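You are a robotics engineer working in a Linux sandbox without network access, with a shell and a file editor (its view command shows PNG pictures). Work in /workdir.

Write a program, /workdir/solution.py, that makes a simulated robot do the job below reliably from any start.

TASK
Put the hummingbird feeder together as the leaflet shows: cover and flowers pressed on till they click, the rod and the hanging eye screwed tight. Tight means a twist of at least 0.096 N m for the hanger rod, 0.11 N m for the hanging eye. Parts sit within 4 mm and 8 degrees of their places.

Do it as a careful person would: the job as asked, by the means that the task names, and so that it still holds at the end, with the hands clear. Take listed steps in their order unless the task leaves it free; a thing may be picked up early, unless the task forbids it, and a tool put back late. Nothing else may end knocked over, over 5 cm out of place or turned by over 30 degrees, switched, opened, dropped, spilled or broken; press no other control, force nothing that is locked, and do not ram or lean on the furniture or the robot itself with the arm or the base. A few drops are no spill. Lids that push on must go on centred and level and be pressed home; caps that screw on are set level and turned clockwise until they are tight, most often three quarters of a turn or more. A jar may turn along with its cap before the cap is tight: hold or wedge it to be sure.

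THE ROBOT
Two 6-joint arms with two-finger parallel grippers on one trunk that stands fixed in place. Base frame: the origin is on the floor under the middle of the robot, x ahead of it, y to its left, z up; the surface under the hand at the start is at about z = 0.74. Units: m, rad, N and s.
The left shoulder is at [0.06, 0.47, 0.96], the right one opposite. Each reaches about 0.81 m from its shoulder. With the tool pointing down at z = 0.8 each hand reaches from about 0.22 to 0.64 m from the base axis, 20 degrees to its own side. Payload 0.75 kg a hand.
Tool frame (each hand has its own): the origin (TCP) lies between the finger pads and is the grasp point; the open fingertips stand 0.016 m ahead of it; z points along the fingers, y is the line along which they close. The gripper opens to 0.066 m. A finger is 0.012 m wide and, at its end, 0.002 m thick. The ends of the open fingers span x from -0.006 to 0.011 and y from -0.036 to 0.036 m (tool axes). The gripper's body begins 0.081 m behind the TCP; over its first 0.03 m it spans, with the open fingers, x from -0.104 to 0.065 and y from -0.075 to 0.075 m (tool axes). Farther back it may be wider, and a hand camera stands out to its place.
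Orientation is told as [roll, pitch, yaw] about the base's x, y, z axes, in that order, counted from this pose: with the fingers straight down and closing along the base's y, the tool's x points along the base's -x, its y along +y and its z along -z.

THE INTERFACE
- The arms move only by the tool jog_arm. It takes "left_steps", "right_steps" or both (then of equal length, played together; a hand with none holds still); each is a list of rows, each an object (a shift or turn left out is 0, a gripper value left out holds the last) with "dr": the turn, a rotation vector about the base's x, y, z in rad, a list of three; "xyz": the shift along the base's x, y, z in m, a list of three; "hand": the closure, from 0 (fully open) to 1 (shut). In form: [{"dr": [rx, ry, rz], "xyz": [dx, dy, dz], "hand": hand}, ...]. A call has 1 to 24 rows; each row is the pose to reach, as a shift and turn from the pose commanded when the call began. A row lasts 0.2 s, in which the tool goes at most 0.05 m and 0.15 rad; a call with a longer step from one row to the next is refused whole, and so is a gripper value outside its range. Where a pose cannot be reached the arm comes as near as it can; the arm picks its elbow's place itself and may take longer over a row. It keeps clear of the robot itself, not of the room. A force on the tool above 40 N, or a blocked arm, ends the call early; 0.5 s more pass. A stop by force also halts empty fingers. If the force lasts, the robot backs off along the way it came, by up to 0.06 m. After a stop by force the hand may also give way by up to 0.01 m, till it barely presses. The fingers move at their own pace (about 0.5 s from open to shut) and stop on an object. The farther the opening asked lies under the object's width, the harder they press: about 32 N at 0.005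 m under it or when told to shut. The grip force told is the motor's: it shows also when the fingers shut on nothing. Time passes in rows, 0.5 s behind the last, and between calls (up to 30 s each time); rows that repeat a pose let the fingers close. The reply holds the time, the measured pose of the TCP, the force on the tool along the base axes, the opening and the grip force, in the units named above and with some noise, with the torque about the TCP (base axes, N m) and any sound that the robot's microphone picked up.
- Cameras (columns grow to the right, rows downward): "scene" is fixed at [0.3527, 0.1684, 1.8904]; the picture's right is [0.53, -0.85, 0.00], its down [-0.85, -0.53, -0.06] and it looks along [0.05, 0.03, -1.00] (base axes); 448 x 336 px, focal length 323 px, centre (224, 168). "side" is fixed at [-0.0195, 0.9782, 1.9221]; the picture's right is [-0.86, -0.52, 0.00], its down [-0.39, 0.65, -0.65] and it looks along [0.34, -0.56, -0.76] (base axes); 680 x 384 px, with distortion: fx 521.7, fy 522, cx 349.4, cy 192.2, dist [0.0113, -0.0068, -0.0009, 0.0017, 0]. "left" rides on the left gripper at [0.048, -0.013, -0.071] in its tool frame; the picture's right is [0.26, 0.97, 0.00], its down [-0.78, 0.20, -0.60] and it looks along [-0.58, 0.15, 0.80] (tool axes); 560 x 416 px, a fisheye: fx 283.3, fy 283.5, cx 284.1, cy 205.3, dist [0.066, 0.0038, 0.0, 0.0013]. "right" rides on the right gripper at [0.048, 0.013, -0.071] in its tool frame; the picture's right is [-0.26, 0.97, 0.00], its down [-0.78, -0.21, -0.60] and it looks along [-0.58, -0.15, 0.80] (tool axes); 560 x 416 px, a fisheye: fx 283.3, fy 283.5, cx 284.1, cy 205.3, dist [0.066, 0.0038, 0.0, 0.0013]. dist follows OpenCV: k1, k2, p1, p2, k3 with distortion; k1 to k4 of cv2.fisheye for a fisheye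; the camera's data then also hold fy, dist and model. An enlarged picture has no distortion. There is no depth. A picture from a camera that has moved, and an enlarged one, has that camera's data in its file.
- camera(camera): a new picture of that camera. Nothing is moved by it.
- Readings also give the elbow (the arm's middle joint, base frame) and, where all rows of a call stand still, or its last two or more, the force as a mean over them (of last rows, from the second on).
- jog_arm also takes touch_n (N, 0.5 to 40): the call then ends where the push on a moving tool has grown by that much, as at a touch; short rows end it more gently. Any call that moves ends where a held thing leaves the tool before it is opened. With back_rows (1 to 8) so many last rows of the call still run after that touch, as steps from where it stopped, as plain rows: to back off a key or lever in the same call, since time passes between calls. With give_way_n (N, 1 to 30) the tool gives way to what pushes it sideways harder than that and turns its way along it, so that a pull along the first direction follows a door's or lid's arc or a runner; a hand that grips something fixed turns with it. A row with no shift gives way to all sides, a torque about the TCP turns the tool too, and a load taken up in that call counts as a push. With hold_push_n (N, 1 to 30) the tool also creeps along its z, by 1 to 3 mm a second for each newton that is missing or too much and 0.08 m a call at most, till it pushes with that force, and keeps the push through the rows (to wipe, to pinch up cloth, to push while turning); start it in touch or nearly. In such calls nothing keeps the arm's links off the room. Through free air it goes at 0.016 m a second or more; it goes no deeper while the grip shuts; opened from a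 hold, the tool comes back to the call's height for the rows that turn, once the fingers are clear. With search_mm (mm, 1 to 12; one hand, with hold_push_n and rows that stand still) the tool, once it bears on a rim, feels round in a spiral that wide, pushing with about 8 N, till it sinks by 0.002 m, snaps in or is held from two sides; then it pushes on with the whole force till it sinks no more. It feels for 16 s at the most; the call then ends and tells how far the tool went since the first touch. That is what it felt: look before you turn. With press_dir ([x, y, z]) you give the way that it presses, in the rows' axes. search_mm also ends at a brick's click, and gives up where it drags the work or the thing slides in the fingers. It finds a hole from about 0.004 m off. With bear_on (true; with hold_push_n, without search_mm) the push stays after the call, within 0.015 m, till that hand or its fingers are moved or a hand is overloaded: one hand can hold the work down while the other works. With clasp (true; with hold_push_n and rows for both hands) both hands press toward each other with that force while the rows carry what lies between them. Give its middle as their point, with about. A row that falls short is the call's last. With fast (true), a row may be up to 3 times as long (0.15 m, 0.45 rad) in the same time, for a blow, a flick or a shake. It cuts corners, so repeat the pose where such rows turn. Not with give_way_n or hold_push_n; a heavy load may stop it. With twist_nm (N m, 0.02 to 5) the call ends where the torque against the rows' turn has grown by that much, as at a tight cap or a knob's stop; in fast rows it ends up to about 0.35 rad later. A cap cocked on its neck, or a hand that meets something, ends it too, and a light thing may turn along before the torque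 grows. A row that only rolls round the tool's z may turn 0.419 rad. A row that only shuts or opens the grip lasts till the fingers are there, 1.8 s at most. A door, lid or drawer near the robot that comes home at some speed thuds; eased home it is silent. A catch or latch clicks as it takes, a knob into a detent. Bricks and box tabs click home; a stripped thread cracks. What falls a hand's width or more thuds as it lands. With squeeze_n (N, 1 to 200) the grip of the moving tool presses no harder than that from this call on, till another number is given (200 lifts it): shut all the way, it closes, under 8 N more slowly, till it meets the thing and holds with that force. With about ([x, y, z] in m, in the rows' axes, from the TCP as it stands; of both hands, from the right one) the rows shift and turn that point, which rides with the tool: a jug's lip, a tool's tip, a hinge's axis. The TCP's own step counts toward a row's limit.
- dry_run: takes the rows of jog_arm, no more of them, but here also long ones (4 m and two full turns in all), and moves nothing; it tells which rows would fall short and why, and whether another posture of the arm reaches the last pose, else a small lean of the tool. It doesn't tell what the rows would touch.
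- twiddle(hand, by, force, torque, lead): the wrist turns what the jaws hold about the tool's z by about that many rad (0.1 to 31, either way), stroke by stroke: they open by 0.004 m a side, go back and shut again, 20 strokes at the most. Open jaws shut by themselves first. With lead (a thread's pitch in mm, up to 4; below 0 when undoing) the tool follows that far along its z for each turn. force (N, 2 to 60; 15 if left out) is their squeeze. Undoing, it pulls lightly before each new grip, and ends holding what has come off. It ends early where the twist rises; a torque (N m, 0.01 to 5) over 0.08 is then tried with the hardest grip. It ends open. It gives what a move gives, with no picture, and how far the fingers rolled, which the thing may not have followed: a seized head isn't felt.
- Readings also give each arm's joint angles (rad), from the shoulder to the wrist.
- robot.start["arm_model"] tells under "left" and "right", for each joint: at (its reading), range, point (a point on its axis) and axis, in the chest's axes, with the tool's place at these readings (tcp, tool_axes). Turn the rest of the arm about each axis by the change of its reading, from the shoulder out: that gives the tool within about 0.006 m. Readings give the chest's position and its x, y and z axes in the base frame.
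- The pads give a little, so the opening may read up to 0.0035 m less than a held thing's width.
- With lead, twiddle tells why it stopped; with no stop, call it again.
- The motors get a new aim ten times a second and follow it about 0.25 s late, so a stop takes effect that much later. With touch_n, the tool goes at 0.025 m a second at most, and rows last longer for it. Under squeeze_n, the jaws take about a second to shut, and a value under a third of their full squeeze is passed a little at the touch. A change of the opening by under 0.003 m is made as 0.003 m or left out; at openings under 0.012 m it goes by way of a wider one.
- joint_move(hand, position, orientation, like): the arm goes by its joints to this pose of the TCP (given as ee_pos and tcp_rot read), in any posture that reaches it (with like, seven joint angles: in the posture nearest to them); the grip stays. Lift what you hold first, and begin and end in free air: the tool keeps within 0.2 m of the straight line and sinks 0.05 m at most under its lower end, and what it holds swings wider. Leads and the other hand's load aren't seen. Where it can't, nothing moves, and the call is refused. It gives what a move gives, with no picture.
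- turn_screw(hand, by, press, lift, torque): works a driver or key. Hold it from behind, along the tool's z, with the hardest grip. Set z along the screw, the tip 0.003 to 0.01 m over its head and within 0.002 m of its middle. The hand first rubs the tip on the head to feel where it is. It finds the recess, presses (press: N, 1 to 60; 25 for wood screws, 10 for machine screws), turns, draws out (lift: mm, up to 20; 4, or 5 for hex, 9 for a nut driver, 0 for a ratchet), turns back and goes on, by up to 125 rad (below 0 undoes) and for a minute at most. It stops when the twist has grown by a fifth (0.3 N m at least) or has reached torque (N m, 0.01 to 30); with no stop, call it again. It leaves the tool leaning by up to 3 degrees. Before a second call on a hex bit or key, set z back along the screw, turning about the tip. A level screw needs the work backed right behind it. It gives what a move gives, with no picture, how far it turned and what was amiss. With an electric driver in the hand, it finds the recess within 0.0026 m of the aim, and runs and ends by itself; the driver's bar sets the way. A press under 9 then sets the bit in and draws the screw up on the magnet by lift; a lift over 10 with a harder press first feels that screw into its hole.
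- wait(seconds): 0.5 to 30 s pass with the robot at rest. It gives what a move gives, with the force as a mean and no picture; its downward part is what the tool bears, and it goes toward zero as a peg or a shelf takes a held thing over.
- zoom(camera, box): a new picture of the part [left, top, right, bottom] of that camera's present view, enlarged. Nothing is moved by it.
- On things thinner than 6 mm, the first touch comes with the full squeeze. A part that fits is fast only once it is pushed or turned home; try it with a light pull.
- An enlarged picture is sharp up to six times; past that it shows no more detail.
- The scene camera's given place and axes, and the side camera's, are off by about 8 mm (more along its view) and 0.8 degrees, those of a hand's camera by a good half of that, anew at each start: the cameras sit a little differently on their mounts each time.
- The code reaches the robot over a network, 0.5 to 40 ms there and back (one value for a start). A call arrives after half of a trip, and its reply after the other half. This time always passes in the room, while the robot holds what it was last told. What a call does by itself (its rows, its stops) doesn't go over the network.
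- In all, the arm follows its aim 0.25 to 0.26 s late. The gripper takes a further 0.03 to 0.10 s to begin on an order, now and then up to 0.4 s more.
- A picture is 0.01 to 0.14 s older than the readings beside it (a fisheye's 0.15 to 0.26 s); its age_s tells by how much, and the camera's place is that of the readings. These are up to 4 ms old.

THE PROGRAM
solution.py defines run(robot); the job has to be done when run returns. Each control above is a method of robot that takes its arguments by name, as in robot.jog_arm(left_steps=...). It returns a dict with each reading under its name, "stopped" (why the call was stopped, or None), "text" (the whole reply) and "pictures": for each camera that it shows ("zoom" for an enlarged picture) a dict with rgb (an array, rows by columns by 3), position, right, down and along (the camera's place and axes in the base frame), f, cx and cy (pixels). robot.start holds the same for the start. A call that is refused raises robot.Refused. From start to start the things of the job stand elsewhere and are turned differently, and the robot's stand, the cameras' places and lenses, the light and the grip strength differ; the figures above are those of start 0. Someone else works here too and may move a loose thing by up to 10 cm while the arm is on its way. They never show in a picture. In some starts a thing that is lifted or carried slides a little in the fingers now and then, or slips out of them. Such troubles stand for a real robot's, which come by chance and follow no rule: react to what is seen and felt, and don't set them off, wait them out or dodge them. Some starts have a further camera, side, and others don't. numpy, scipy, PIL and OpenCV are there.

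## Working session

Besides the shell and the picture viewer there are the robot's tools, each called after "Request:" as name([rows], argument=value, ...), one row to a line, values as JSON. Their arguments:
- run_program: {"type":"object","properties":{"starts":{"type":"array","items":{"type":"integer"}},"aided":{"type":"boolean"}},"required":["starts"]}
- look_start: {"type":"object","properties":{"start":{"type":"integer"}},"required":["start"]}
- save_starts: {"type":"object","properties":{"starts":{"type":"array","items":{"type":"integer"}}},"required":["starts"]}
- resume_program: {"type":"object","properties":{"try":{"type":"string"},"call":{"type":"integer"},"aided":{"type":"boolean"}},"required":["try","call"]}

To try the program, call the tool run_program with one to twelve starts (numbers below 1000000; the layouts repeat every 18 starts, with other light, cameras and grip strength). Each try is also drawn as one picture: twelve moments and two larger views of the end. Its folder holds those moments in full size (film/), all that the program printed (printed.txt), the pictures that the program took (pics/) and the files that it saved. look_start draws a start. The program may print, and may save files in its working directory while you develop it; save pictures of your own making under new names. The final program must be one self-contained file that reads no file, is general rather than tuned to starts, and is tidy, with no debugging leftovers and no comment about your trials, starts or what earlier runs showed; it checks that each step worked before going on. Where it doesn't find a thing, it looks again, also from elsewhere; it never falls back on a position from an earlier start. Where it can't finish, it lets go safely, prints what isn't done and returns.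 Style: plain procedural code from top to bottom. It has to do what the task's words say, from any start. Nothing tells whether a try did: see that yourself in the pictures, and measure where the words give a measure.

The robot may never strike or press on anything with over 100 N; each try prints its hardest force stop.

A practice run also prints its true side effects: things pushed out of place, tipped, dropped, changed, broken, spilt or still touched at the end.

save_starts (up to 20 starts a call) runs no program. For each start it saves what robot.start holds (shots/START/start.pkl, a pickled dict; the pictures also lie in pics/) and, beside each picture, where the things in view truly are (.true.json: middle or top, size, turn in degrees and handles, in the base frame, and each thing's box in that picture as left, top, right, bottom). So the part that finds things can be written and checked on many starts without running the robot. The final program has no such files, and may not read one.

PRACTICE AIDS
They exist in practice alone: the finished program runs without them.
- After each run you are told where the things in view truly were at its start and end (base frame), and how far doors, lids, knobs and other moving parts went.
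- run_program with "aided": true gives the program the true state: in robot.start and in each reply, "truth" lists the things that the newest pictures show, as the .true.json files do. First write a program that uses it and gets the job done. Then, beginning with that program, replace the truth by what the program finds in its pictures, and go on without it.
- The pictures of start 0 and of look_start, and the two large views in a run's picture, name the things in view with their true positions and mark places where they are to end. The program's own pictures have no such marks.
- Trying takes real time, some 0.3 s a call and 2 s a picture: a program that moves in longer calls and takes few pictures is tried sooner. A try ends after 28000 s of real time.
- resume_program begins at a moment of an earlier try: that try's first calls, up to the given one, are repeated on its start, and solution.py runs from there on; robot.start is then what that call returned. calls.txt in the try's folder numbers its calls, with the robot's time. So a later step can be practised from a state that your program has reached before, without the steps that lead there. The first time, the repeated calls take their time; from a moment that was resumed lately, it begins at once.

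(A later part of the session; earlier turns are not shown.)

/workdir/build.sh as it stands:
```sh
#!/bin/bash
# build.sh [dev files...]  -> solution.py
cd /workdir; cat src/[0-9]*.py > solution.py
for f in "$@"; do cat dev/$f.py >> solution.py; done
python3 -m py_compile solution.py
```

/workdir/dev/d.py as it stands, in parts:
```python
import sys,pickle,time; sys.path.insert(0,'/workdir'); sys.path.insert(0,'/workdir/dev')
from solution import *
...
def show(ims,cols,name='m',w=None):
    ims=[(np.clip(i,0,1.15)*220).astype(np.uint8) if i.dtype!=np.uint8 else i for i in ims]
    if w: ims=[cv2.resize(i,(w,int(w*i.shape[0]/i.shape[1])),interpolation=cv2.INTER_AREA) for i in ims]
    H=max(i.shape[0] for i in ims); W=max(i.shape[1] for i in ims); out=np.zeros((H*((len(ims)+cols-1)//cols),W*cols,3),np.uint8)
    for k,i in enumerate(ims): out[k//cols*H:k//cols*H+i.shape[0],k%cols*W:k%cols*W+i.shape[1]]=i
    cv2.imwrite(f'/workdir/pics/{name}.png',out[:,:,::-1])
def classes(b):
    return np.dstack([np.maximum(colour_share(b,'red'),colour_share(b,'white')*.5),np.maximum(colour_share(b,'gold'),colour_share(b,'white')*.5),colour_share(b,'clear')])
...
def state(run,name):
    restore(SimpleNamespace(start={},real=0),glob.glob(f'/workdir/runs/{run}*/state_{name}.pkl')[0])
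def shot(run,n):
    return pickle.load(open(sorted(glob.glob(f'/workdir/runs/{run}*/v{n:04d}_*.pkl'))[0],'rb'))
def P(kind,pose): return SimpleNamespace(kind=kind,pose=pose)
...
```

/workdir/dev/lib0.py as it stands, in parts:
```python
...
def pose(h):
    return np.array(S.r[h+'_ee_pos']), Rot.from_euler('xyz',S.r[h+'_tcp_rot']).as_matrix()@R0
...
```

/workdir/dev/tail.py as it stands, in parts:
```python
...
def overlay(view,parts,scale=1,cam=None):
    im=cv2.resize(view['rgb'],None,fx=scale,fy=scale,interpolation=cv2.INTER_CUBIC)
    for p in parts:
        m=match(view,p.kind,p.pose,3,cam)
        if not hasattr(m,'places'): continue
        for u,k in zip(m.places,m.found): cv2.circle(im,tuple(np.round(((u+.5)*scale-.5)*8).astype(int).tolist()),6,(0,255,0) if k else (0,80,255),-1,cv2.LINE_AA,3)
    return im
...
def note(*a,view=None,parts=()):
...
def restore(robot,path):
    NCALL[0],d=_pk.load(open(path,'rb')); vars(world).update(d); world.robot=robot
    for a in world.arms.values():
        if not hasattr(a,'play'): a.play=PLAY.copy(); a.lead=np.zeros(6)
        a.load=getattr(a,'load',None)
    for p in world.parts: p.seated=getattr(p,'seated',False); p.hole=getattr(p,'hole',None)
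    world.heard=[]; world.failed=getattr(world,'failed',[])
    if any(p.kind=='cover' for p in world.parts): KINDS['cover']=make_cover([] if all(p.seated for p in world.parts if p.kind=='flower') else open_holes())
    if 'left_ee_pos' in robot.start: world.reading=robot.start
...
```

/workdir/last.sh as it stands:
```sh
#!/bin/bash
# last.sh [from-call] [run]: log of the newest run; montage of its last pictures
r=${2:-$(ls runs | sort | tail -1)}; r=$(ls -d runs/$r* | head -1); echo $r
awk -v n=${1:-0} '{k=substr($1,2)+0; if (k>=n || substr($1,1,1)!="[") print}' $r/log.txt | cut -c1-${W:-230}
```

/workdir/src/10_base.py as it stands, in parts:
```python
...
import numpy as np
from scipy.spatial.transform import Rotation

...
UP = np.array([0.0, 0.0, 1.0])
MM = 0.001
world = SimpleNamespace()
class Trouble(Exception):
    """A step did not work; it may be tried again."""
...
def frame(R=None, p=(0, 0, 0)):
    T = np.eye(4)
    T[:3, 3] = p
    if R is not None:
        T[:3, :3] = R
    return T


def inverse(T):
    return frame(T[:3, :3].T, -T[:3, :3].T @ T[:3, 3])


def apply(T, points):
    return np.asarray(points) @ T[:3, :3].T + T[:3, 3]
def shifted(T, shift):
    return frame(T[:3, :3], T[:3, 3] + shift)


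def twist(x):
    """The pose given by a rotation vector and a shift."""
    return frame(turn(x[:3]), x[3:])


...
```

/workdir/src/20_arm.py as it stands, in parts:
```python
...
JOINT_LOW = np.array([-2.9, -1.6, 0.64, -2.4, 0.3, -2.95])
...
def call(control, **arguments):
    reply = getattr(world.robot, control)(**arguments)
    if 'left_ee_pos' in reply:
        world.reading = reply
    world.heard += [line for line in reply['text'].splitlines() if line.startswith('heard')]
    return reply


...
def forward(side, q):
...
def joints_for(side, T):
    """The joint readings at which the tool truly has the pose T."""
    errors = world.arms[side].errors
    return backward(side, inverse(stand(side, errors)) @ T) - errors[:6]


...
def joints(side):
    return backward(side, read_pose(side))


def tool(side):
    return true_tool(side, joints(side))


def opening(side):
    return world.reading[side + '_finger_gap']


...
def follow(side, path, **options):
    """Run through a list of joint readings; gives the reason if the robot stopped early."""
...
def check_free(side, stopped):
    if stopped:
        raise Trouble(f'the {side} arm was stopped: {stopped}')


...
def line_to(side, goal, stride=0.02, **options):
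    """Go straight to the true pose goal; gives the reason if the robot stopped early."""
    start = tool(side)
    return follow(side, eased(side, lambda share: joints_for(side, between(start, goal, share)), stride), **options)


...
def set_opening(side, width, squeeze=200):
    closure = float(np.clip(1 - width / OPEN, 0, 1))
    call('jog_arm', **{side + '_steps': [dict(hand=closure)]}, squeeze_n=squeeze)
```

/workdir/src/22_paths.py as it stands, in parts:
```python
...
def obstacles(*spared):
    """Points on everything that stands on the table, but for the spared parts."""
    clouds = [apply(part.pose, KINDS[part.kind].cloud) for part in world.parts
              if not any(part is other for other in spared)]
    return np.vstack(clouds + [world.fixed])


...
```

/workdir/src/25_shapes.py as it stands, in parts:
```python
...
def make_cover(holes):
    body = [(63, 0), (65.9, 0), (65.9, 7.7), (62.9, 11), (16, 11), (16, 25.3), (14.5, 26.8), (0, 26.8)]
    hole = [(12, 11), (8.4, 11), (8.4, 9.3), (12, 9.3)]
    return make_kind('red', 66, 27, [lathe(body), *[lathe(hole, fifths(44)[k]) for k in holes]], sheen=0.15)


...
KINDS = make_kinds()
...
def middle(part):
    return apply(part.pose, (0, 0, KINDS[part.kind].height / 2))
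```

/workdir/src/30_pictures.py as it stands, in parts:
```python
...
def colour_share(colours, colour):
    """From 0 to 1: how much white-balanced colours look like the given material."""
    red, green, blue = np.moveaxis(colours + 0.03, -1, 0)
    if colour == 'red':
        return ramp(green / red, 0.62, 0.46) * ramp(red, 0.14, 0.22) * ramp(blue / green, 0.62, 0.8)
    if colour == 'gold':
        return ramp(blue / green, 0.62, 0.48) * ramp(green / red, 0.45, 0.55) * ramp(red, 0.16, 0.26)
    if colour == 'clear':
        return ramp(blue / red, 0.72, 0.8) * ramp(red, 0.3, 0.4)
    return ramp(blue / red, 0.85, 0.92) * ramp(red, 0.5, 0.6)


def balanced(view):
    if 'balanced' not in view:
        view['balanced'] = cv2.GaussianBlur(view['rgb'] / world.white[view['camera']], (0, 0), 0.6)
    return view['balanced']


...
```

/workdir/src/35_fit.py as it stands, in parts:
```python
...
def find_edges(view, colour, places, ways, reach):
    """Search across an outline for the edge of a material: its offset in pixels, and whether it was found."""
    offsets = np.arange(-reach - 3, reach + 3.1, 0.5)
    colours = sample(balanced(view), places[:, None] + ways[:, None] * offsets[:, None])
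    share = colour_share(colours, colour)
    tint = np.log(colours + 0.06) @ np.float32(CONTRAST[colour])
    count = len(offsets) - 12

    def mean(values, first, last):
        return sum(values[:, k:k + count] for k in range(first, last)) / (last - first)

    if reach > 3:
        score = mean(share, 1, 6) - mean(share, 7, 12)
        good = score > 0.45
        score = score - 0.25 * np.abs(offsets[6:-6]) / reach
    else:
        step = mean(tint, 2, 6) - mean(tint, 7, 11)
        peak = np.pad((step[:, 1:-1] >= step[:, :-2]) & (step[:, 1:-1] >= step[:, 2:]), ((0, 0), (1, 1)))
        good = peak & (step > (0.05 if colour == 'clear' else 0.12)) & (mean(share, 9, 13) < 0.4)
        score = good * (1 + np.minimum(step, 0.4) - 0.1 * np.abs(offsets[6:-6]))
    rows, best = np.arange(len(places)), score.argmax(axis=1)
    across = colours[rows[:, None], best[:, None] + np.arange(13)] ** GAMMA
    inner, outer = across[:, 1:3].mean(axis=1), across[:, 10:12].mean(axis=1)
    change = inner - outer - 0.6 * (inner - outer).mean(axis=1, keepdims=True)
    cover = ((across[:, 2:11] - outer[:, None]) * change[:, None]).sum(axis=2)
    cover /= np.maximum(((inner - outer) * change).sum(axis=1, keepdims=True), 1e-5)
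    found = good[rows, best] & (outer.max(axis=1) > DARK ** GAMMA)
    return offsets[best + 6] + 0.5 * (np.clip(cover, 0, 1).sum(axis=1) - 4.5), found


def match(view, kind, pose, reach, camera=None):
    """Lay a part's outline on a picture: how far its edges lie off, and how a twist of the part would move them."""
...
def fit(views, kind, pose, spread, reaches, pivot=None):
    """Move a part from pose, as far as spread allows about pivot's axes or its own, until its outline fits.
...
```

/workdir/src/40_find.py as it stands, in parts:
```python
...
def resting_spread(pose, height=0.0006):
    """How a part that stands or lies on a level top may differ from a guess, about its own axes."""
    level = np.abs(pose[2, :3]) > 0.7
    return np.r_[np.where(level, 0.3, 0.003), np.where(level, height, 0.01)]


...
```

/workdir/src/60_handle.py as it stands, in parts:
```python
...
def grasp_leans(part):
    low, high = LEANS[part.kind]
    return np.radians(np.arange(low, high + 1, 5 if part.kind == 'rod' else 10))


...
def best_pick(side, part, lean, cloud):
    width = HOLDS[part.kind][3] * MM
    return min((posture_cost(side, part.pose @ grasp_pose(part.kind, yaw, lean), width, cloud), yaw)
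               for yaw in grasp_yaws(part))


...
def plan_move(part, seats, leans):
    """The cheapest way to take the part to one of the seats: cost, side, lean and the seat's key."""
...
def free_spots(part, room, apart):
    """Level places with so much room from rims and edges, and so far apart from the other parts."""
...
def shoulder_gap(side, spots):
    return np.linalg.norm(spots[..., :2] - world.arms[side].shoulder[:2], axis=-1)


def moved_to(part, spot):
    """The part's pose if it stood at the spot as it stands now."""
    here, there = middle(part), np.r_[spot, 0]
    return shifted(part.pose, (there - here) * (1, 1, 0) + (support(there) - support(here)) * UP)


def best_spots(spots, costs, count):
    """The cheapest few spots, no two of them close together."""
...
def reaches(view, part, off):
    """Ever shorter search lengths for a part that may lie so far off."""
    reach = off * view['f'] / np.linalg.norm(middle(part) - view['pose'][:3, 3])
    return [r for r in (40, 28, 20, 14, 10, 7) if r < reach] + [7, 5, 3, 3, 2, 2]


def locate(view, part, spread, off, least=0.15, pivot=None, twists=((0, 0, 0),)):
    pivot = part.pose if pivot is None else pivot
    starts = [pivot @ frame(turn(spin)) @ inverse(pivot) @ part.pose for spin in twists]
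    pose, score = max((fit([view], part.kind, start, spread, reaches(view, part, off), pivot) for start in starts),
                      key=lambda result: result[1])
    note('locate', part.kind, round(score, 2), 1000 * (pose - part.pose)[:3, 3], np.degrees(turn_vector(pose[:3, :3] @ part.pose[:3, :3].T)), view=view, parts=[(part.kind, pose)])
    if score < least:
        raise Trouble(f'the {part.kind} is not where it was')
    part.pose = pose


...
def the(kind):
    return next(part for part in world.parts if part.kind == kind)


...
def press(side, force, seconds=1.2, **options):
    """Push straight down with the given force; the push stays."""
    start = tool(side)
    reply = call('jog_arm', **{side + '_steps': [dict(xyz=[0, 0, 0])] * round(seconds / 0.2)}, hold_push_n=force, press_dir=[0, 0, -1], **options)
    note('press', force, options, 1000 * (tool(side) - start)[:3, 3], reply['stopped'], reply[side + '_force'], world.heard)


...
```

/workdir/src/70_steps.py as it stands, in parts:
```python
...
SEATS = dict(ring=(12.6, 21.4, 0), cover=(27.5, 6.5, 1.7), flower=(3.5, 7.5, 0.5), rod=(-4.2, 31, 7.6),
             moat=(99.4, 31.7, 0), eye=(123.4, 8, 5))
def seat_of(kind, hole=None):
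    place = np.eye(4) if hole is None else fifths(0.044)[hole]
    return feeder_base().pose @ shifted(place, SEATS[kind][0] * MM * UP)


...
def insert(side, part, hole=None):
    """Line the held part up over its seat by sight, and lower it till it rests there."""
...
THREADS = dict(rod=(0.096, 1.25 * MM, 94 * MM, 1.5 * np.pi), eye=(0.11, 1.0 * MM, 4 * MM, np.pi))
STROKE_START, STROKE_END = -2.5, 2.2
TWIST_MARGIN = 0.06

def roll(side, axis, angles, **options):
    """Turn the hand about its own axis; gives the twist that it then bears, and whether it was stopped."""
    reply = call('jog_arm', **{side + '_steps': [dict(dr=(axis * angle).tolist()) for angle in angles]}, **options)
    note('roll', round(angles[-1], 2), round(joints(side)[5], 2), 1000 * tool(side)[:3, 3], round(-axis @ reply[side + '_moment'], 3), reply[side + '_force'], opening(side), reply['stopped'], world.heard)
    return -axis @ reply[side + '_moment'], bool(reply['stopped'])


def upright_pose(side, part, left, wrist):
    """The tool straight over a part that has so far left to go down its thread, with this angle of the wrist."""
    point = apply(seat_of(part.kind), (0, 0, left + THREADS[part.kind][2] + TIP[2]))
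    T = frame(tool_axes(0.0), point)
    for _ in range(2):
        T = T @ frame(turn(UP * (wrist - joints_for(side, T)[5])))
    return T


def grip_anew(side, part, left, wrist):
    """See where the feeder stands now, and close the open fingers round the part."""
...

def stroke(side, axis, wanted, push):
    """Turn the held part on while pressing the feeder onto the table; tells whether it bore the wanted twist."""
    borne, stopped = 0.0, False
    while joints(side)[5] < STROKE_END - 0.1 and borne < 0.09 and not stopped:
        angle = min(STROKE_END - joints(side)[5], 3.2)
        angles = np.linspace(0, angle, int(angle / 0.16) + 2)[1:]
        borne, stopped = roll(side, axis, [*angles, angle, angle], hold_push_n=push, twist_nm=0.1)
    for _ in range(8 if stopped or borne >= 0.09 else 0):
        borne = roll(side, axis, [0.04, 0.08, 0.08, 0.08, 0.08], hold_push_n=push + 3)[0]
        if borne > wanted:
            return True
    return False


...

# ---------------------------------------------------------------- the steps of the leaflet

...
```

View /workdir/pics/m.png

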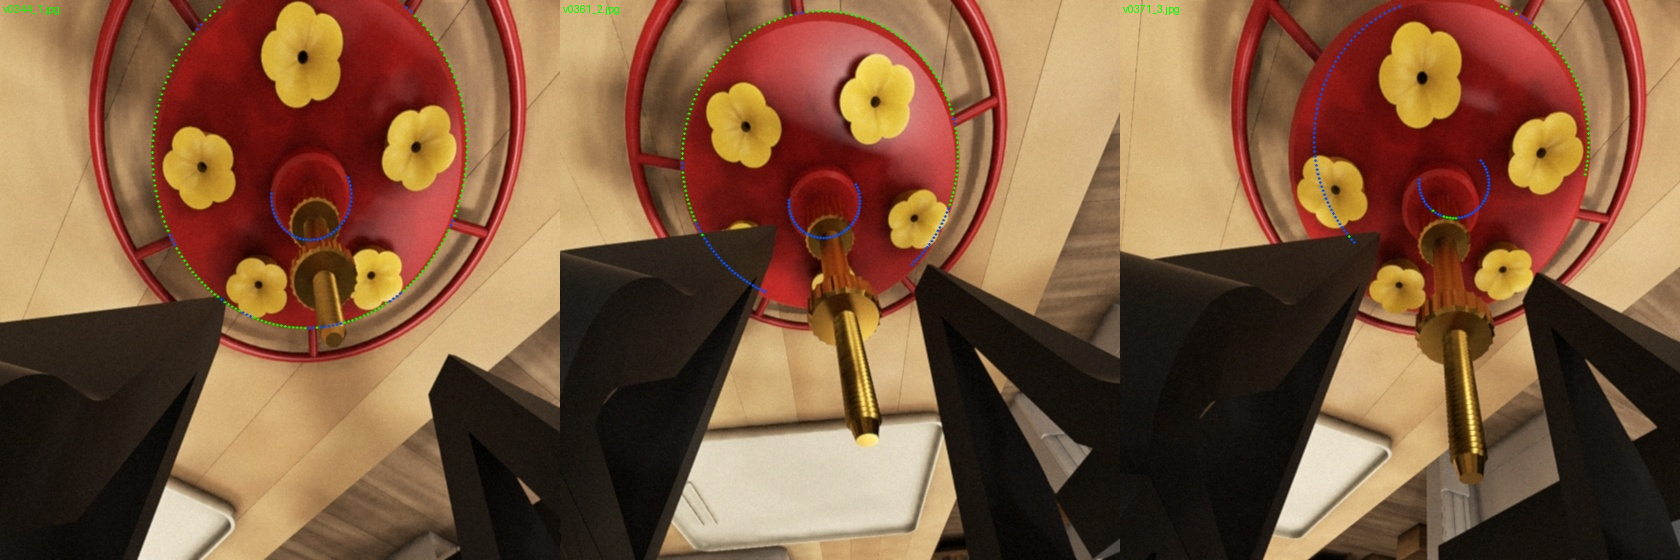

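```bash
cd /workdir && cat > dev/sub.py <<'EOF'
def sub(path,a,b,count=1):
    path='/workdir/'+path
    s=open(path).read(); assert a in s,(path,a); open(path,'w').write(s.replace(a,b,count))
def between(path,a,b,new):
    path='/workdir/'+path
    s=open(path).read(); i=s.index(a); j=s.index(b,i) if b else len(s); open(path,'w').write(s[:i]+new+s[j:])
EOF
python3 - <<'EOF'
import sys; sys.path.insert(0,'/workdir/dev')
from sub import *
sub('src/35_fit.py',"""    rows, best = np.arange(len(places)), score.argmax(axis=1)""","""    if colour == 'red':
        good &= mean(colour_share(colours, 'gold'), 9, 13) < 0.6
    rows, best = np.arange(len(places)), (score + good).argmax(axis=1)""")
sub('src/60_handle.py',"""    pose, score = max((fit([view], part.kind, start, spread, reaches(view, part, off), pivot) for start in starts),
                      key=lambda result: result[1])""","""    pose, score = max((fit([view], part.kind, start, spread, reaches(view, part, far), pivot)
                       for start in starts for far in (off, 0.4 * off)), key=lambda result: result[1])""")
between('src/70_steps.py','def roll(','def upright_pose','''def roll(side, axis, angles, push, **options):
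    """Turn the hand about its axis while it pushes; gives the twist that it then bears, and whether it was stopped."""
    reply = call('jog_arm', **{side + '_steps': [dict(dr=(axis * angle).tolist()) for angle in angles]},
                 hold_push_n=push, **options)
    note('roll', round(angles[-1], 2), round(joints(side)[5], 2), 1000 * tool(side)[:3, 3], round(-axis @ reply[side + '_moment'], 3), reply[side + '_force'], opening(side), reply['stopped'], world.heard)
    return -axis @ reply[side + '_moment'], bool(reply['stopped'])


''')
between('src/70_steps.py','def stroke(','# ---------------------------------------------------------------- the steps','''def stroke(side, wanted, push):
    """Turn the held part on while pressing the feeder onto the table; tells whether it bore the wanted twist."""
    axis = forward(side, joints(side) + world.arms[side].lead)[:3, 2]
    while joints(side)[5] < STROKE_END - 0.1:
        angle = min(STROKE_END - joints(side)[5], 3.0)
        angles = np.linspace(0, angle, int(angle / 0.16) + 2)[1:]
        borne, stopped = roll(side, axis, [*angles, angle, angle, angle], push, twist_nm=0.1)
        if stopped or borne > 0.1:
            twists = [1.0, 1.0]
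            while len(twists) < 11 and max(twists[-2:]) > 0.09:
                twists.append(roll(side, axis, [0.04, 0.08, 0.08, 0.08, 0.08], push + 3)[0])
                if sum(twist > wanted for twist in twists[2:]) == 2:
                    return True
            if len(twists) == 11 or abs(opening(side) - 0.017) > 0.003:
                return False
    return False


def screw_tight(side, part):
    """Turn a part that the fingers hold from above, stroke by stroke, until it is tight."""
    tight, pitch, _, back = THREADS[part.kind]
    left, push = SEATS[part.kind][2] * MM, 5
    while left > -3 * pitch:
        start = joints(side)[5]
        done = stroke(side, tight + TWIST_MARGIN, push)
        left -= (joints(side)[5] - start) / (2 * np.pi) * pitch
        note('STROKE', done, 1000 * left)
        press(side, 1)
        set_opening(side, 0.046)
        world.arms[side].load, part.seated, part.pose = None, True, shifted(seat_of(part.kind), max(left, 0) * UP)
        if done:
            check_free(side, line_to(side, shifted(tool(side), 0.05 * UP)))
            return
        push = min(push + 2, 11) if left < 0 else push
        lifted = joints_for(side, shifted(tool(side), 0.012 * UP))
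        wrist = lifted[5] - back if lifted[5] - back > JOINT_LOW[5] + 0.1 else lifted[5]
        check_free(side, follow(side, [lifted, *np.linspace(lifted, np.r_[lifted[:5], wrist], 34)[1:]]))
        grip_anew(side, part, max(left, 0), wrist)
    raise Trouble(f'the {part.kind} does not come tight')


''')
EOF
./build.sh tail r10 r13 && cat > dev/t7.py <<'EOF'
from d import *
state('029','collar'); KINDS['cover']=make_cover([])
for n in (344,361,371):
    v,parts,tools=shot('033',n); p=the('cover')
    if n==344: p.pose=parts[0][1]
    for dx in ((0,0,0),(.003,0,0),(0,.004,0),(-.004,-.003,0)):
        q=P('cover',shifted(p.pose,dx)); locate(v,q,resting_spread(q.pose,2e-5),.006,-1); print('   ',1000*q.pose[:3,3])
EOF
cd dev && python3 t7.py | grep -A1 locate | paste - - | cut -c1-150
```

```text
[339] locate cover 0.17 [ 0.1889 -1.8402 -0.0001] [ 0.0035  0.0004 -0.1497] v0339_1	    [438.2194 231.4616 767.4874]
[339] locate cover 0.17 [-2.8054 -1.8373  0.0001] [ 0.0033  0.0007 -0.0866] v0339_2	    [438.2251 231.4646 767.4876]
[339] locate cover 0.16 [ 0.2008 -5.8539 -0.0003] [ 0.0036 -0.0007 -0.4681] v0339_3	    [438.2314 231.448  767.4872]
[339] locate cover 0.17 [ 4.1904  1.162  -0.0003] [ 0.0033 -0.0001  0.0029] v0339_4	    [438.221  231.4639 767.4872]
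[339] locate cover 0.39 [-0.8272 -1.5635 -0.    ] [ 0.0228  0.0317 -0.0709] v0339_5	    [437.2034 231.7384 767.4875]
[339] locate cover 0.4 [-3.8215 -1.5607  0.0002] [ 0.0227  0.0326 -0.007 ] v0339_6	    [437.2091 231.7412 767.4877]
[339] locate cover 0.4 [-0.8279 -5.5682 -0.0002] [ 0.0218  0.0334 -0.3841] v0339_7	    [437.2027 231.7337 767.4873]
[339] locate cover 0.41 [ 3.1701  1.4396 -0.0002] [0.0223 0.0306 0.0812] v0339_8	    [437.2007 231.7414 767.4873]
[339] locate cover 0.28 [-1.6613 -3.396  -0.    ] [ 0.0061  0.0054 -0.228 ] v0339_9	    [436.3692 229.9059 767.4875]
[339] locate cover 0.28 [-4.6497 -3.4005  0.0002] [ 0.0076  0.0052 -0.1668] v0339_10	    [436.3809 229.9014 767.4877]
[339] locate cover 0.25 [-1.6642 -7.4174 -0.0002] [ 0.009   0.0083 -0.5422] v0339_11	    [436.3663 229.8845 767.4873]
[339] locate cover 0.26 [ 2.3473 -0.4    -0.0002] [ 0.0071  0.0062 -0.0746] v0339_12	    [436.3779 229.9019 767.4873]
```

```bash
cd /workdir/dev && cat > t8.py <<'EOF'
from d import *
state('029','collar'); ims=[]
for n in (344,371):
    v,parts,tools=shot('033',n); b=balanced(v)+.03
    ims+= [v['rgb'], cv2.applyColorMap((np.clip(b[...,2]/b[...,1],0,1)*255).astype(np.uint8),cv2.COLORMAP_TURBO)[...,::-1].copy(), classes(balanced(v))]
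    for xy in ((300,60),(130,170),(120,100),(490,150),(60,60),(100,330)): print(n,xy,b[xy[1],xy[0]],round(float(b[xy[1],xy[0],2]/b[xy[1],xy[0],1]),2))
show(ims,3,w=480)
EOF
python3 t8.py
```

```text
344 (300, 60) [0.1176 0.0673 0.0304] 0.45
344 (130, 170) [0.7293 0.6007 0.4797] 0.8
344 (120, 100) [0.5619 0.4328 0.351 ] 0.81
344 (490, 150) [0.7264 0.5737 0.4477] 0.78
344 (60, 60) [0.8015 0.6563 0.5051] 0.77
344 (100, 330) [0.2306 0.192  0.1563] 0.81
371 (300, 60) [0.9189 0.7432 0.3278] 0.44
371 (130, 170) [0.4429 0.0948 0.0731] 0.77
371 (120, 100) [0.7168 0.2825 0.3023] 1.07
371 (490, 150) [0.6924 0.5462 0.4351] 0.8
371 (60, 60) [0.9959 0.8849 0.7011] 0.79
371 (100, 330) [0.1199 0.1035 0.0876] 0.85
```

View /workdir/pics/m.png

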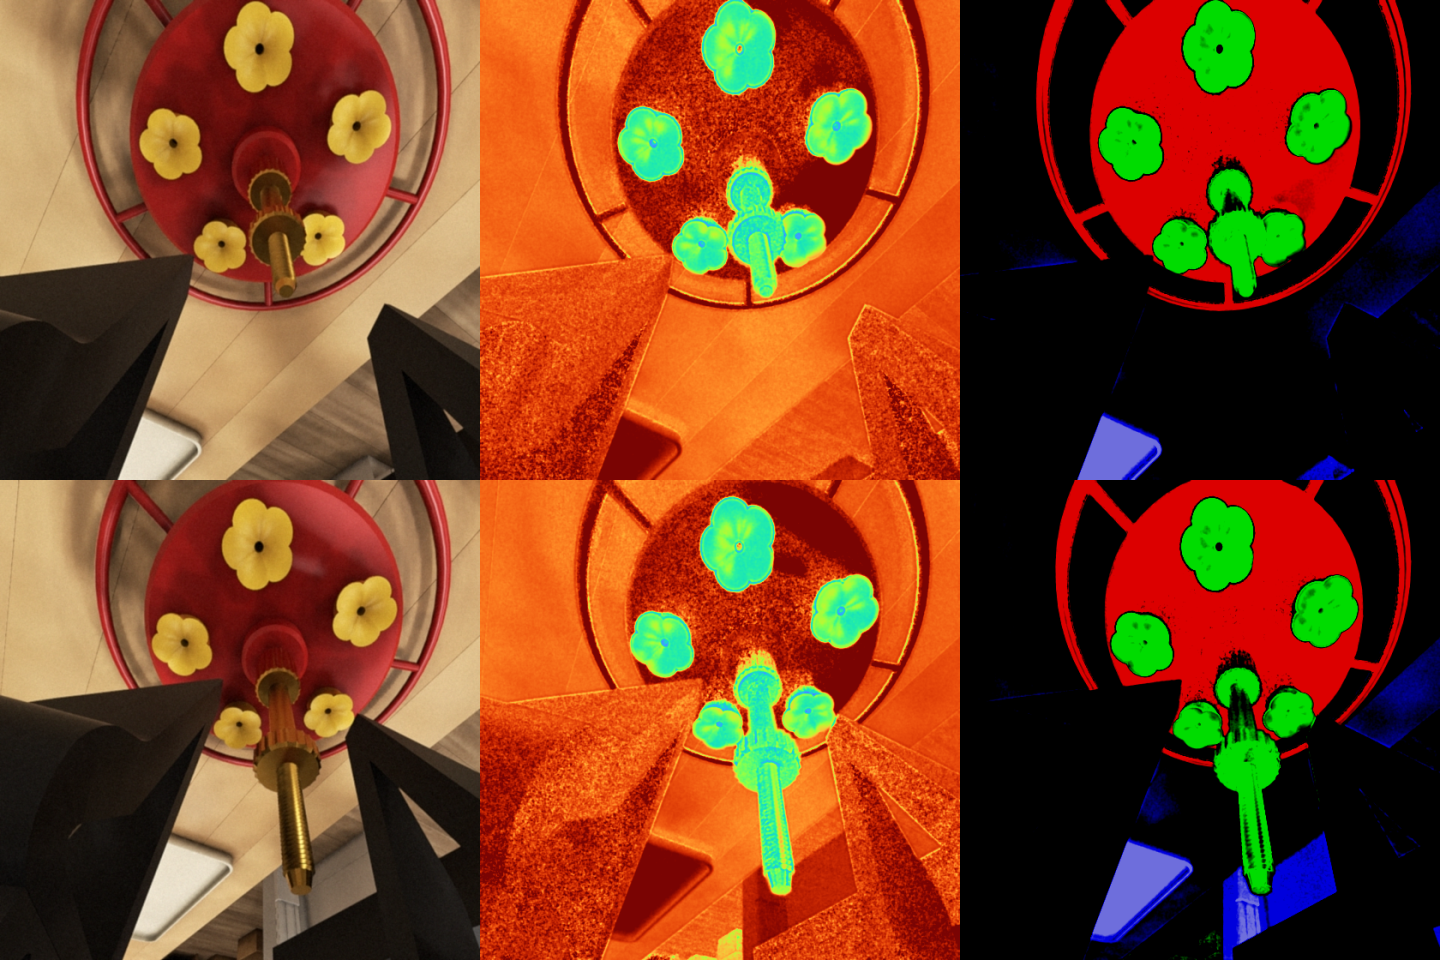

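```bash
cd /workdir/dev && cat > t8.py <<'EOF'
from d import *
state('029','collar'); ims=[]; KINDS['cover']=make_cover([])
for n in (344,371):
    v,parts,tools=shot('033',n); q=P('cover',the('cover').pose)
    for sp in (resting_spread(q.pose,2e-5),resting_spread(q.pose,.003)):
        locate(v,q,sp,.006,-1); print(1000*q.pose[:3,3]); m=match(v,'cover',q.pose,7)
        r=np.hypot(*m.local[:,:2].T)>.05; a=np.degrees(np.arctan2(m.local[r,1],m.local[r,0])); o=(m.off/m.scale)[r]*1000
        print([(b,round(float(np.median(o[(a>=b)&(a<b+30)])),1)) for b in range(-180,180,30) if ((a>=b)&(a<b+30)).sum()>3])
        ims.append(overlay(v,[q],1.3))
show(ims,2)
EOF
python3 t8.py
```

```text
[339] locate cover 0.5 [-1.8166 -0.78    0.0001] [ 0.0708 -0.039  -0.1023] v0339_1
[438.0323 233.2853 767.4875]
[(-180, 0.7), (-150, 0.8), (-120, 0.8), (-90, 0.5), (-60, 0.2), (-30, 0.1), (0, 0.0), (90, 0.4), (120, 0.5), (150, 0.7)]
[339] locate cover 0.17 [ 0.1786 -1.8217  0.0262] [ 0.0032  0.0001 -0.1502] v0339_2
[438.211  231.4636 767.5137]
[(-180, 3.7), (-150, 4.0), (-120, 3.8), (-90, 1.8), (-60, 1.1), (-30, 0.3), (0, -0.0), (90, 1.0), (120, 1.9), (150, 3.0)]
[339] locate cover 0.52 [-3.699  -2.4074  0.0002] [ 0.0483 -0.0482 -0.1953] v0339_3
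[436.1499 231.6579 767.4876]
[(-60, 0.2), (-30, 0.1), (0, 0.1), (30, 0.1), (90, 0.2), (120, 0.4), (150, 0.6)]
[339] locate cover 0.27 [ 0.2183 -1.7525  0.0249] [ 0.0062  0.0077 -0.1361] v0339_4
[436.3682 229.9054 767.5125]
[(-60, 1.1), (-30, 0.4), (0, 0.1), (30, 0.2), (90, 0.7), (120, 1.7), (150, 2.9)]
```

View /workdir/pics/m.png

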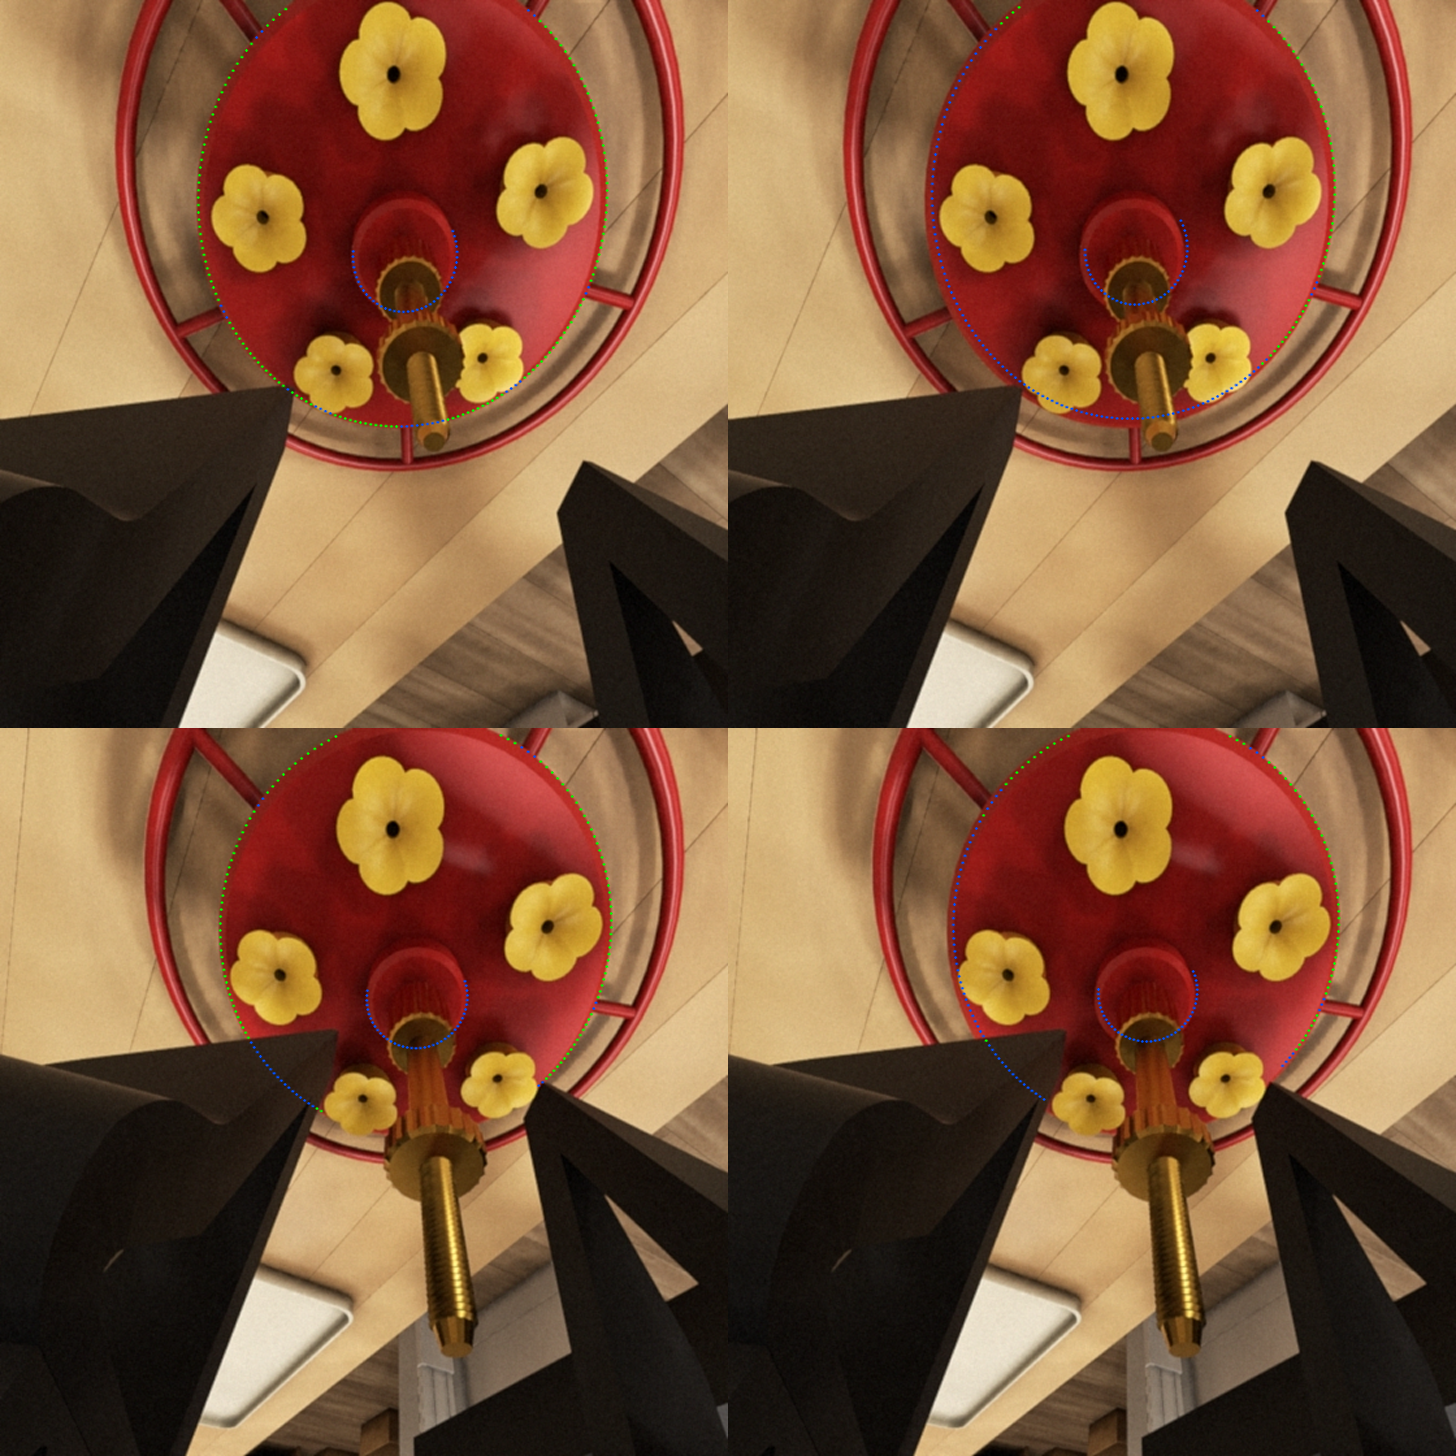

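```bash
cd /workdir && python3 - <<'EOF'
import sys; sys.path.insert(0,'/workdir/dev')
from d import *
state('029','collar'); print([(p.kind,float(np.linalg.det(p.pose[:3,:3]))) for p in world.parts])
from sub import *
sub('src/10_base.py',"""def inverse(T):
    return frame(T[:3, :3].T, -T[:3, :3].T @ T[:3, 3])


""","")
sub('src/10_base.py',"from scipy.spatial","from numpy.linalg import inv as inverse\nfrom scipy.spatial")
sub('dev/tail.py',"p.hole=getattr(p,'hole',None)","p.hole=getattr(p,'hole',None); p.pose[:3,:3]=Rotation.from_matrix(p.pose[:3,:3]).as_matrix()")
EOF
./build.sh tail r10 r13; cd dev; python3 t7.py | grep -A1 locate | paste - - | cut -c1-150
```

```text
[('ring', 0.9936125412633994), ('cover', 0.9957371479681257), ('bowl', 0.9936125412667465), ('moat', 1.0), ('rod', 0.9788666859232428), ('flower', 0.9936125445266708), ('flower', 0.9936129487558246), ('flower', 0.9936125412928335), ('flower', 0.9936634786951015), ('flower', 0.9936125412669521), ('eye', 1.0)]
[339] locate cover 0.3 [ 0.2568 -0.0128  0.0068] [0.0742 0.0856 0.6864] v0339_1	    [438.2873 233.2891 767.4943]
[339] locate cover 0.31 [-2.7373 -0.0017  0.0071] [0.0734 0.0819 0.3852] v0339_2	    [438.2932 233.3001 767.4945]
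[339] locate cover 0.3 [ 0.2589 -4.0145  0.0066] [0.0734 0.084  0.5396] v0339_3	    [438.2894 233.2873 767.4941]
[339] locate cover 0.3 [4.2612 2.9951 0.0066] [0.0716 0.0811 0.9703] v0339_4	    [438.2918 233.297  767.4941]
[339] locate cover 0.58 [-0.7241  0.2761  0.0023] [0.0942 0.0446 0.2114] v0339_5	    [437.3064 233.578  767.4898]
[339] locate cover 0.58 [-3.7171  0.2745  0.0026] [0.0898 0.046  0.148 ] v0339_6	    [437.3134 233.5763 767.4901]
[339] locate cover 0.58 [-0.7203 -3.7246  0.0022] [0.092  0.046  0.1637] v0339_7	    [437.3103 233.5773 767.4897]
[339] locate cover 0.59 [3.2842 3.2743 0.0024] [0.0932 0.0495 0.4715] v0339_8	    [437.3147 233.5762 767.4899]
[339] locate cover 0.46 [-1.6938 -1.6924  0.0048] [-0.025   0.0198 -0.2752] v0339_9	    [436.3368 231.6095 767.4923]
[339] locate cover 0.46 [-4.6938 -1.6984  0.0049] [-0.0222  0.0188 -0.3635] v0339_10	    [436.3367 231.6035 767.4924]
[339] locate cover 0.46 [-1.6928 -5.6949  0.0045] [-0.0236  0.0195 -0.323 ] v0339_11	    [436.3378 231.607  767.492 ]
[339] locate cover 0.46 [2.3036 1.3049 0.0045] [-0.0223  0.0173 -0.0898] v0339_12	    [436.3342 231.6067 767.492 ]
```

Request:
resume_program(try="029_start0", call=339, aided=true)

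```text
start 0: the program crashed; ended at 868 s after 92 calls; force stops 0; side effects: none; picture: runs/034_start0/film.png
truly, at the start (base frame, m): nectar bowl middle [0.559, 0.286, 0.757], turned -135.0 degrees; perch ring middle [0.45, 0.585, 0.751], turned -90.0 degrees; ant moat middle [0.693, -0.178, 0.752], turned 27.0 degrees; feeder cover middle [0.565, 0.023, 0.757], turned -94.0 degrees; feeding flower middle [0.364, 0.07, 0.754], turned -90.0 degrees; feeding flower middle [0.364, 0.008, 0.754], turned -90.0 degrees; feeding flower middle [0.364, -0.054, 0.754], turned -90.0 degrees; feeding flower middle [0.447, 0.099, 0.754], turned -168.0 degrees; feeding flower middle [0.55, 0.13, 0.75], turned 11.0 degrees; hanger rod middle [0.618, 0.606, 0.753], turned -180.0 degrees; hanging eye middle [0.422, -0.117, 0.765], turned -90.0 degrees; cream parts tray middle [0.482, -0.025, 0.747], turned -90.0 degrees
truly, at the end (base frame, m): nectar bowl middle [0.438, 0.227, 0.757], turned -150.0 degrees; perch ring middle [0.437, 0.227, 0.759], turned 179.0 degrees; ant moat middle [0.693, -0.178, 0.752], turned 27.0 degrees; feeder cover middle [0.438, 0.227, 0.781], turned 109.0 degrees; feeding flower middle [0.479, 0.241, 0.781], turned -21.0 degrees; feeding flower middle [0.437, 0.271, 0.781], turned 49.0 degrees; feeding flower middle [0.396, 0.24, 0.781], turned 133.0 degrees; feeding flower middle [0.464, 0.191, 0.781], turned 120.0 degrees; feeding flower middle [0.412, 0.191, 0.781], turned 7.0 degrees; hanger rod middle [0.438, 0.227, 0.832], turned -178.0 degrees; hanging eye middle [0.422, -0.117, 0.765], turned -90.0 degrees; cream parts tray middle [0.482, -0.025, 0.747], turned -90.0 degrees; hummingbird feeder leaflet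 middle [0.814, 0.287, 0.873], turned -92.0 degrees; cream parts tray middle [0.49, 0.596, 0.747], turned -90.0 degrees
Traceback (most recent call last):
  File "solution.py", line 1555, in run
    put_on('moat'); note(tr('left',('moat','rod','cover')))
    ~~~~~~^^^^^^^^
  File "solution.py", line 1434, in put_on
    side, _ = fetch(part)
              ~~~~~^^^^^^
  File "solution.py", line 1281, in fetch
    raise Trouble(f'no hand can bring the {part.kind} to the feeder')
<run_path>.Trouble: no hand can bring the moat to the feeder
```

```bash
cd /workdir && W=200 ./last.sh | grep -v press
```

```text
runs/034_start0
[344] locate cover 0.52 [-1.81 -0.31  0.  ] [ 0.  0. -0.] v0344_1
[349] regrip [-0.45  0.02 -1.56] 0.017
[350] roll 3.0 0.5 [438.49 233.64 877.71] 0.085 [-4.9, 4.5, 7.4] 0.017 None []
[351] roll 1.7 2.17 [438.41 232.88 877.09] 0.064 [6.3, -4.6, 8.6] 0.017 None []
[351] STROKE False 6.670634817867287
[356] locate cover 0.57 [-0.5  -0.6  -0.01] [-0. -0. -0.] v0356_2
[359] regrip [0.46 0.15 0.27] 0.017
[360] roll 3.0 0.46 [438.63 233.1  878.61] 0.039 [-5.6, 4.1, 7.3] 0.017 None []
[361] roll 1.74 2.17 [438.87 232.7  878.13] 0.029 [2.3, -0.3, 5.5] 0.017 None []
[361] STROKE False 5.734347551864246
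[366] locate cover 0.56 [ 1.13 -0.04 -0.01] [-0. -0.  0.] v0366_3
[369] regrip [ 0.14  0.02 -0.01] 0.017
[370] roll 3.0 0.46 [439.21 232.68 877.73] 0.089 [-4.1, 3.1, 8.4] 0.017 None []
[371] roll 1.74 2.18 [438.9  232.42 877.05] 0.07 [4.5, -2.8, 6.1] 0.017 None []
[371] STROKE False 4.797824841182275
[376] locate cover 0.6 [-0.43 -1.17 -0.01] [-0. -0. -0.] v0376_4
[379] regrip [-0.51  0.64 -1.34] 0.017
[380] roll 3.0 0.47 [438.52 232.29 874.99] 0.047 [-4.2, 3.7, 8.5] 0.017 None []
[381] roll 1.73 2.18 [438.58 231.8  874.63] 0.009 [4.4, -2.2, 7.7] 0.017 None []
[381] STROKE False 3.862239777629658
[386] locate cover 0.57 [-0.35 -0.12  0.  ] [ 0.  0. -0.] v0386_5
[389] regrip [ 0.03  0.37 -0.71] 0.017
[390] roll 3.0 0.47 [438.37 232.02 875.01] 0.08 [-5.8, 4.3, 7.9] 0.017 None []
[391] roll 1.73 2.18 [438.5  231.41 874.54] 0.037 [0.3, 0.9, 4.6] 0.017 None []
[391] STROKE False 2.9253239227926886
[396] locate cover 0.57 [-0.06 -0.4   0.  ] [0. 0. 0.] v0396_6
[401] regrip [-0.37 -0.81 -0.55] 0.017
[402] roll 3.0 0.47 [437.49 231.43 874.21] 0.055 [-4.2, 3.8, 7.2] 0.017 None []
[403] roll 1.73 2.18 [437.96 231.02 873.68] 0.003 [3.3, -2.0, 5.9] 0.017 None []
[403] STROKE False 1.9896999611090544
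[408] locate cover 0.57 [-1.17 -0.1  -0.  ] [ 0. -0. -0.] v0408_7
[411] regrip [ 0.7  -0.11 -0.92] 0.017
[412] roll 3.0 0.46 [437.92 230.65 873.02] 0.051 [-6.1, 4.7, 8.5] 0.017 None []
[413] roll 1.74 2.18 [437.57 230.01 872.8 ] 0.05 [4.9, -2.6, 8.3] 0.017 None []
[413] STROKE False 1.051863586021355
[418] locate cover 0.56 [ 0.49 -1.07 -0.  ] [ 0. -0. -0.] v0418_8
[421] regrip [-1.    0.25 -0.69] 0.017
[422] roll 3.0 0.47 [436.7  229.66 872.4 ] 0.094 [-1.5, 1.1, 9.6] 0.017 None []
[423] roll 1.73 2.17 [436.48 229.5  871.9 ] -0.037 [-2.2, 2.0, 0.0] 0.017 stopped in row 12 (left hand): the torque grew by the amount asked; the commanded pose is now the measured one []
[424] roll 0.08 2.23 [438.73 228.7  871.69] 0.113 [-0.5, -0.1, 12.8] 0.017 None []
[425] roll 0.08 2.3 [439.36 228.91 871.7 ] 0.172 [0.3, -0.4, 8.4] 0.017 None []
[426] roll 0.08 2.38 [439.66 228.92 871.59] 0.279 [1.9, -1.3, 11.7] 0.017 None []
[426] STROKE True 0.07462091298629124
[430] [('cover', [438, 227], 109, 0, [0.767, 0.794], 0.781), ('rod', [438, 227], -178, 0, [0.764, 0.899], 0.832)]
[431] CHECKPOINT rodtight
[431] PLAN moat inf None None None
```

```bash
cd /workdir/dev && cat > t9.py <<'EOF'
from d import *
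state('034','rodtight'); m=the('moat'); print(m.pose, shoulder_gap('right',middle(m)))
cloud=obstacles(m)
for lean in grasp_leans(m):
    print(round(np.degrees(lean)), best_pick('right',m,lean,cloud), best_pick('right',m,lean,cloud[:1]))
spots=free_spots(m,.04,.055); print(len(spots))
costs=np.maximum(*[np.abs(shoulder_gap(side, spots) - 0.4) for side in ('left', 'right')])
for sp in best_spots(spots,costs,6):
    place=moved_to(m,sp); print(sp,plan_move(m,{0:place},grasp_leans(m)))
    q=m.pose; m.pose=place; print('   ',plan_move(m,{0:seat_of('moat')},grasp_leans(m))); m.pose=q
EOF
time python3 t9.py
```

```text
[[ 1.      0.      0.      0.6962]
 [-0.      1.      0.0001 -0.1747]
 [-0.     -0.0001  1.      0.74  ]
 [ 0.      0.      0.      1.    ]] 0.7012941251305245
-50 (inf, np.float64(0.0)) (inf, np.float64(0.0))
-40 (inf, np.float64(0.0)) (inf, np.float64(0.0))
-30 (inf, np.float64(0.0)) (inf, np.float64(0.0))
-20 (inf, np.float64(0.0)) (inf, np.float64(0.0))
-10 (inf, np.float64(0.0)) (inf, np.float64(0.0))
0 (inf, np.float64(0.0)) (inf, np.float64(0.0))
10 (inf, np.float64(0.0)) (inf, np.float64(0.0))
20 (inf, np.float64(0.0)) (inf, np.float64(0.0))
30 (inf, np.float64(0.0)) (inf, np.float64(0.0))
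40 (inf, np.float64(0.0)) (inf, np.float64(0.0))
50 (inf, np.float64(0.0)) (inf, np.float64(0.0))
1810
[0.37 0.  ] (inf, None, None, None)
    (np.float64(0.2501054754052174), 'left', np.float64(0.0), 0)
[0.4 0. ] (inf, None, None, None)
    (np.float64(0.3275456159169345), 'left', np.float64(0.17453292519943295), 0)
[ 0.37 -0.03] (inf, None, None, None)
    (np.float64(0.3279212605960283), 'left', np.float64(0.17453292519943295), 0)
[0.38 0.03] (inf, None, None, None)
    (np.float64(0.24112050480642014), 'left', np.float64(0.0), 0)
[0.44 0.  ] (inf, None, None, None)
    (np.float64(0.4158160815349933), 'left', np.float64(0.17453292519943295), 0)
[ 0.4  -0.03] (inf, None, None, None)
    (np.float64(0.4187703592708868), 'left', np.float64(0.17453292519943295), 0)
real	0m4.880s
user	0m4.776s
sys	0m0.211s
```

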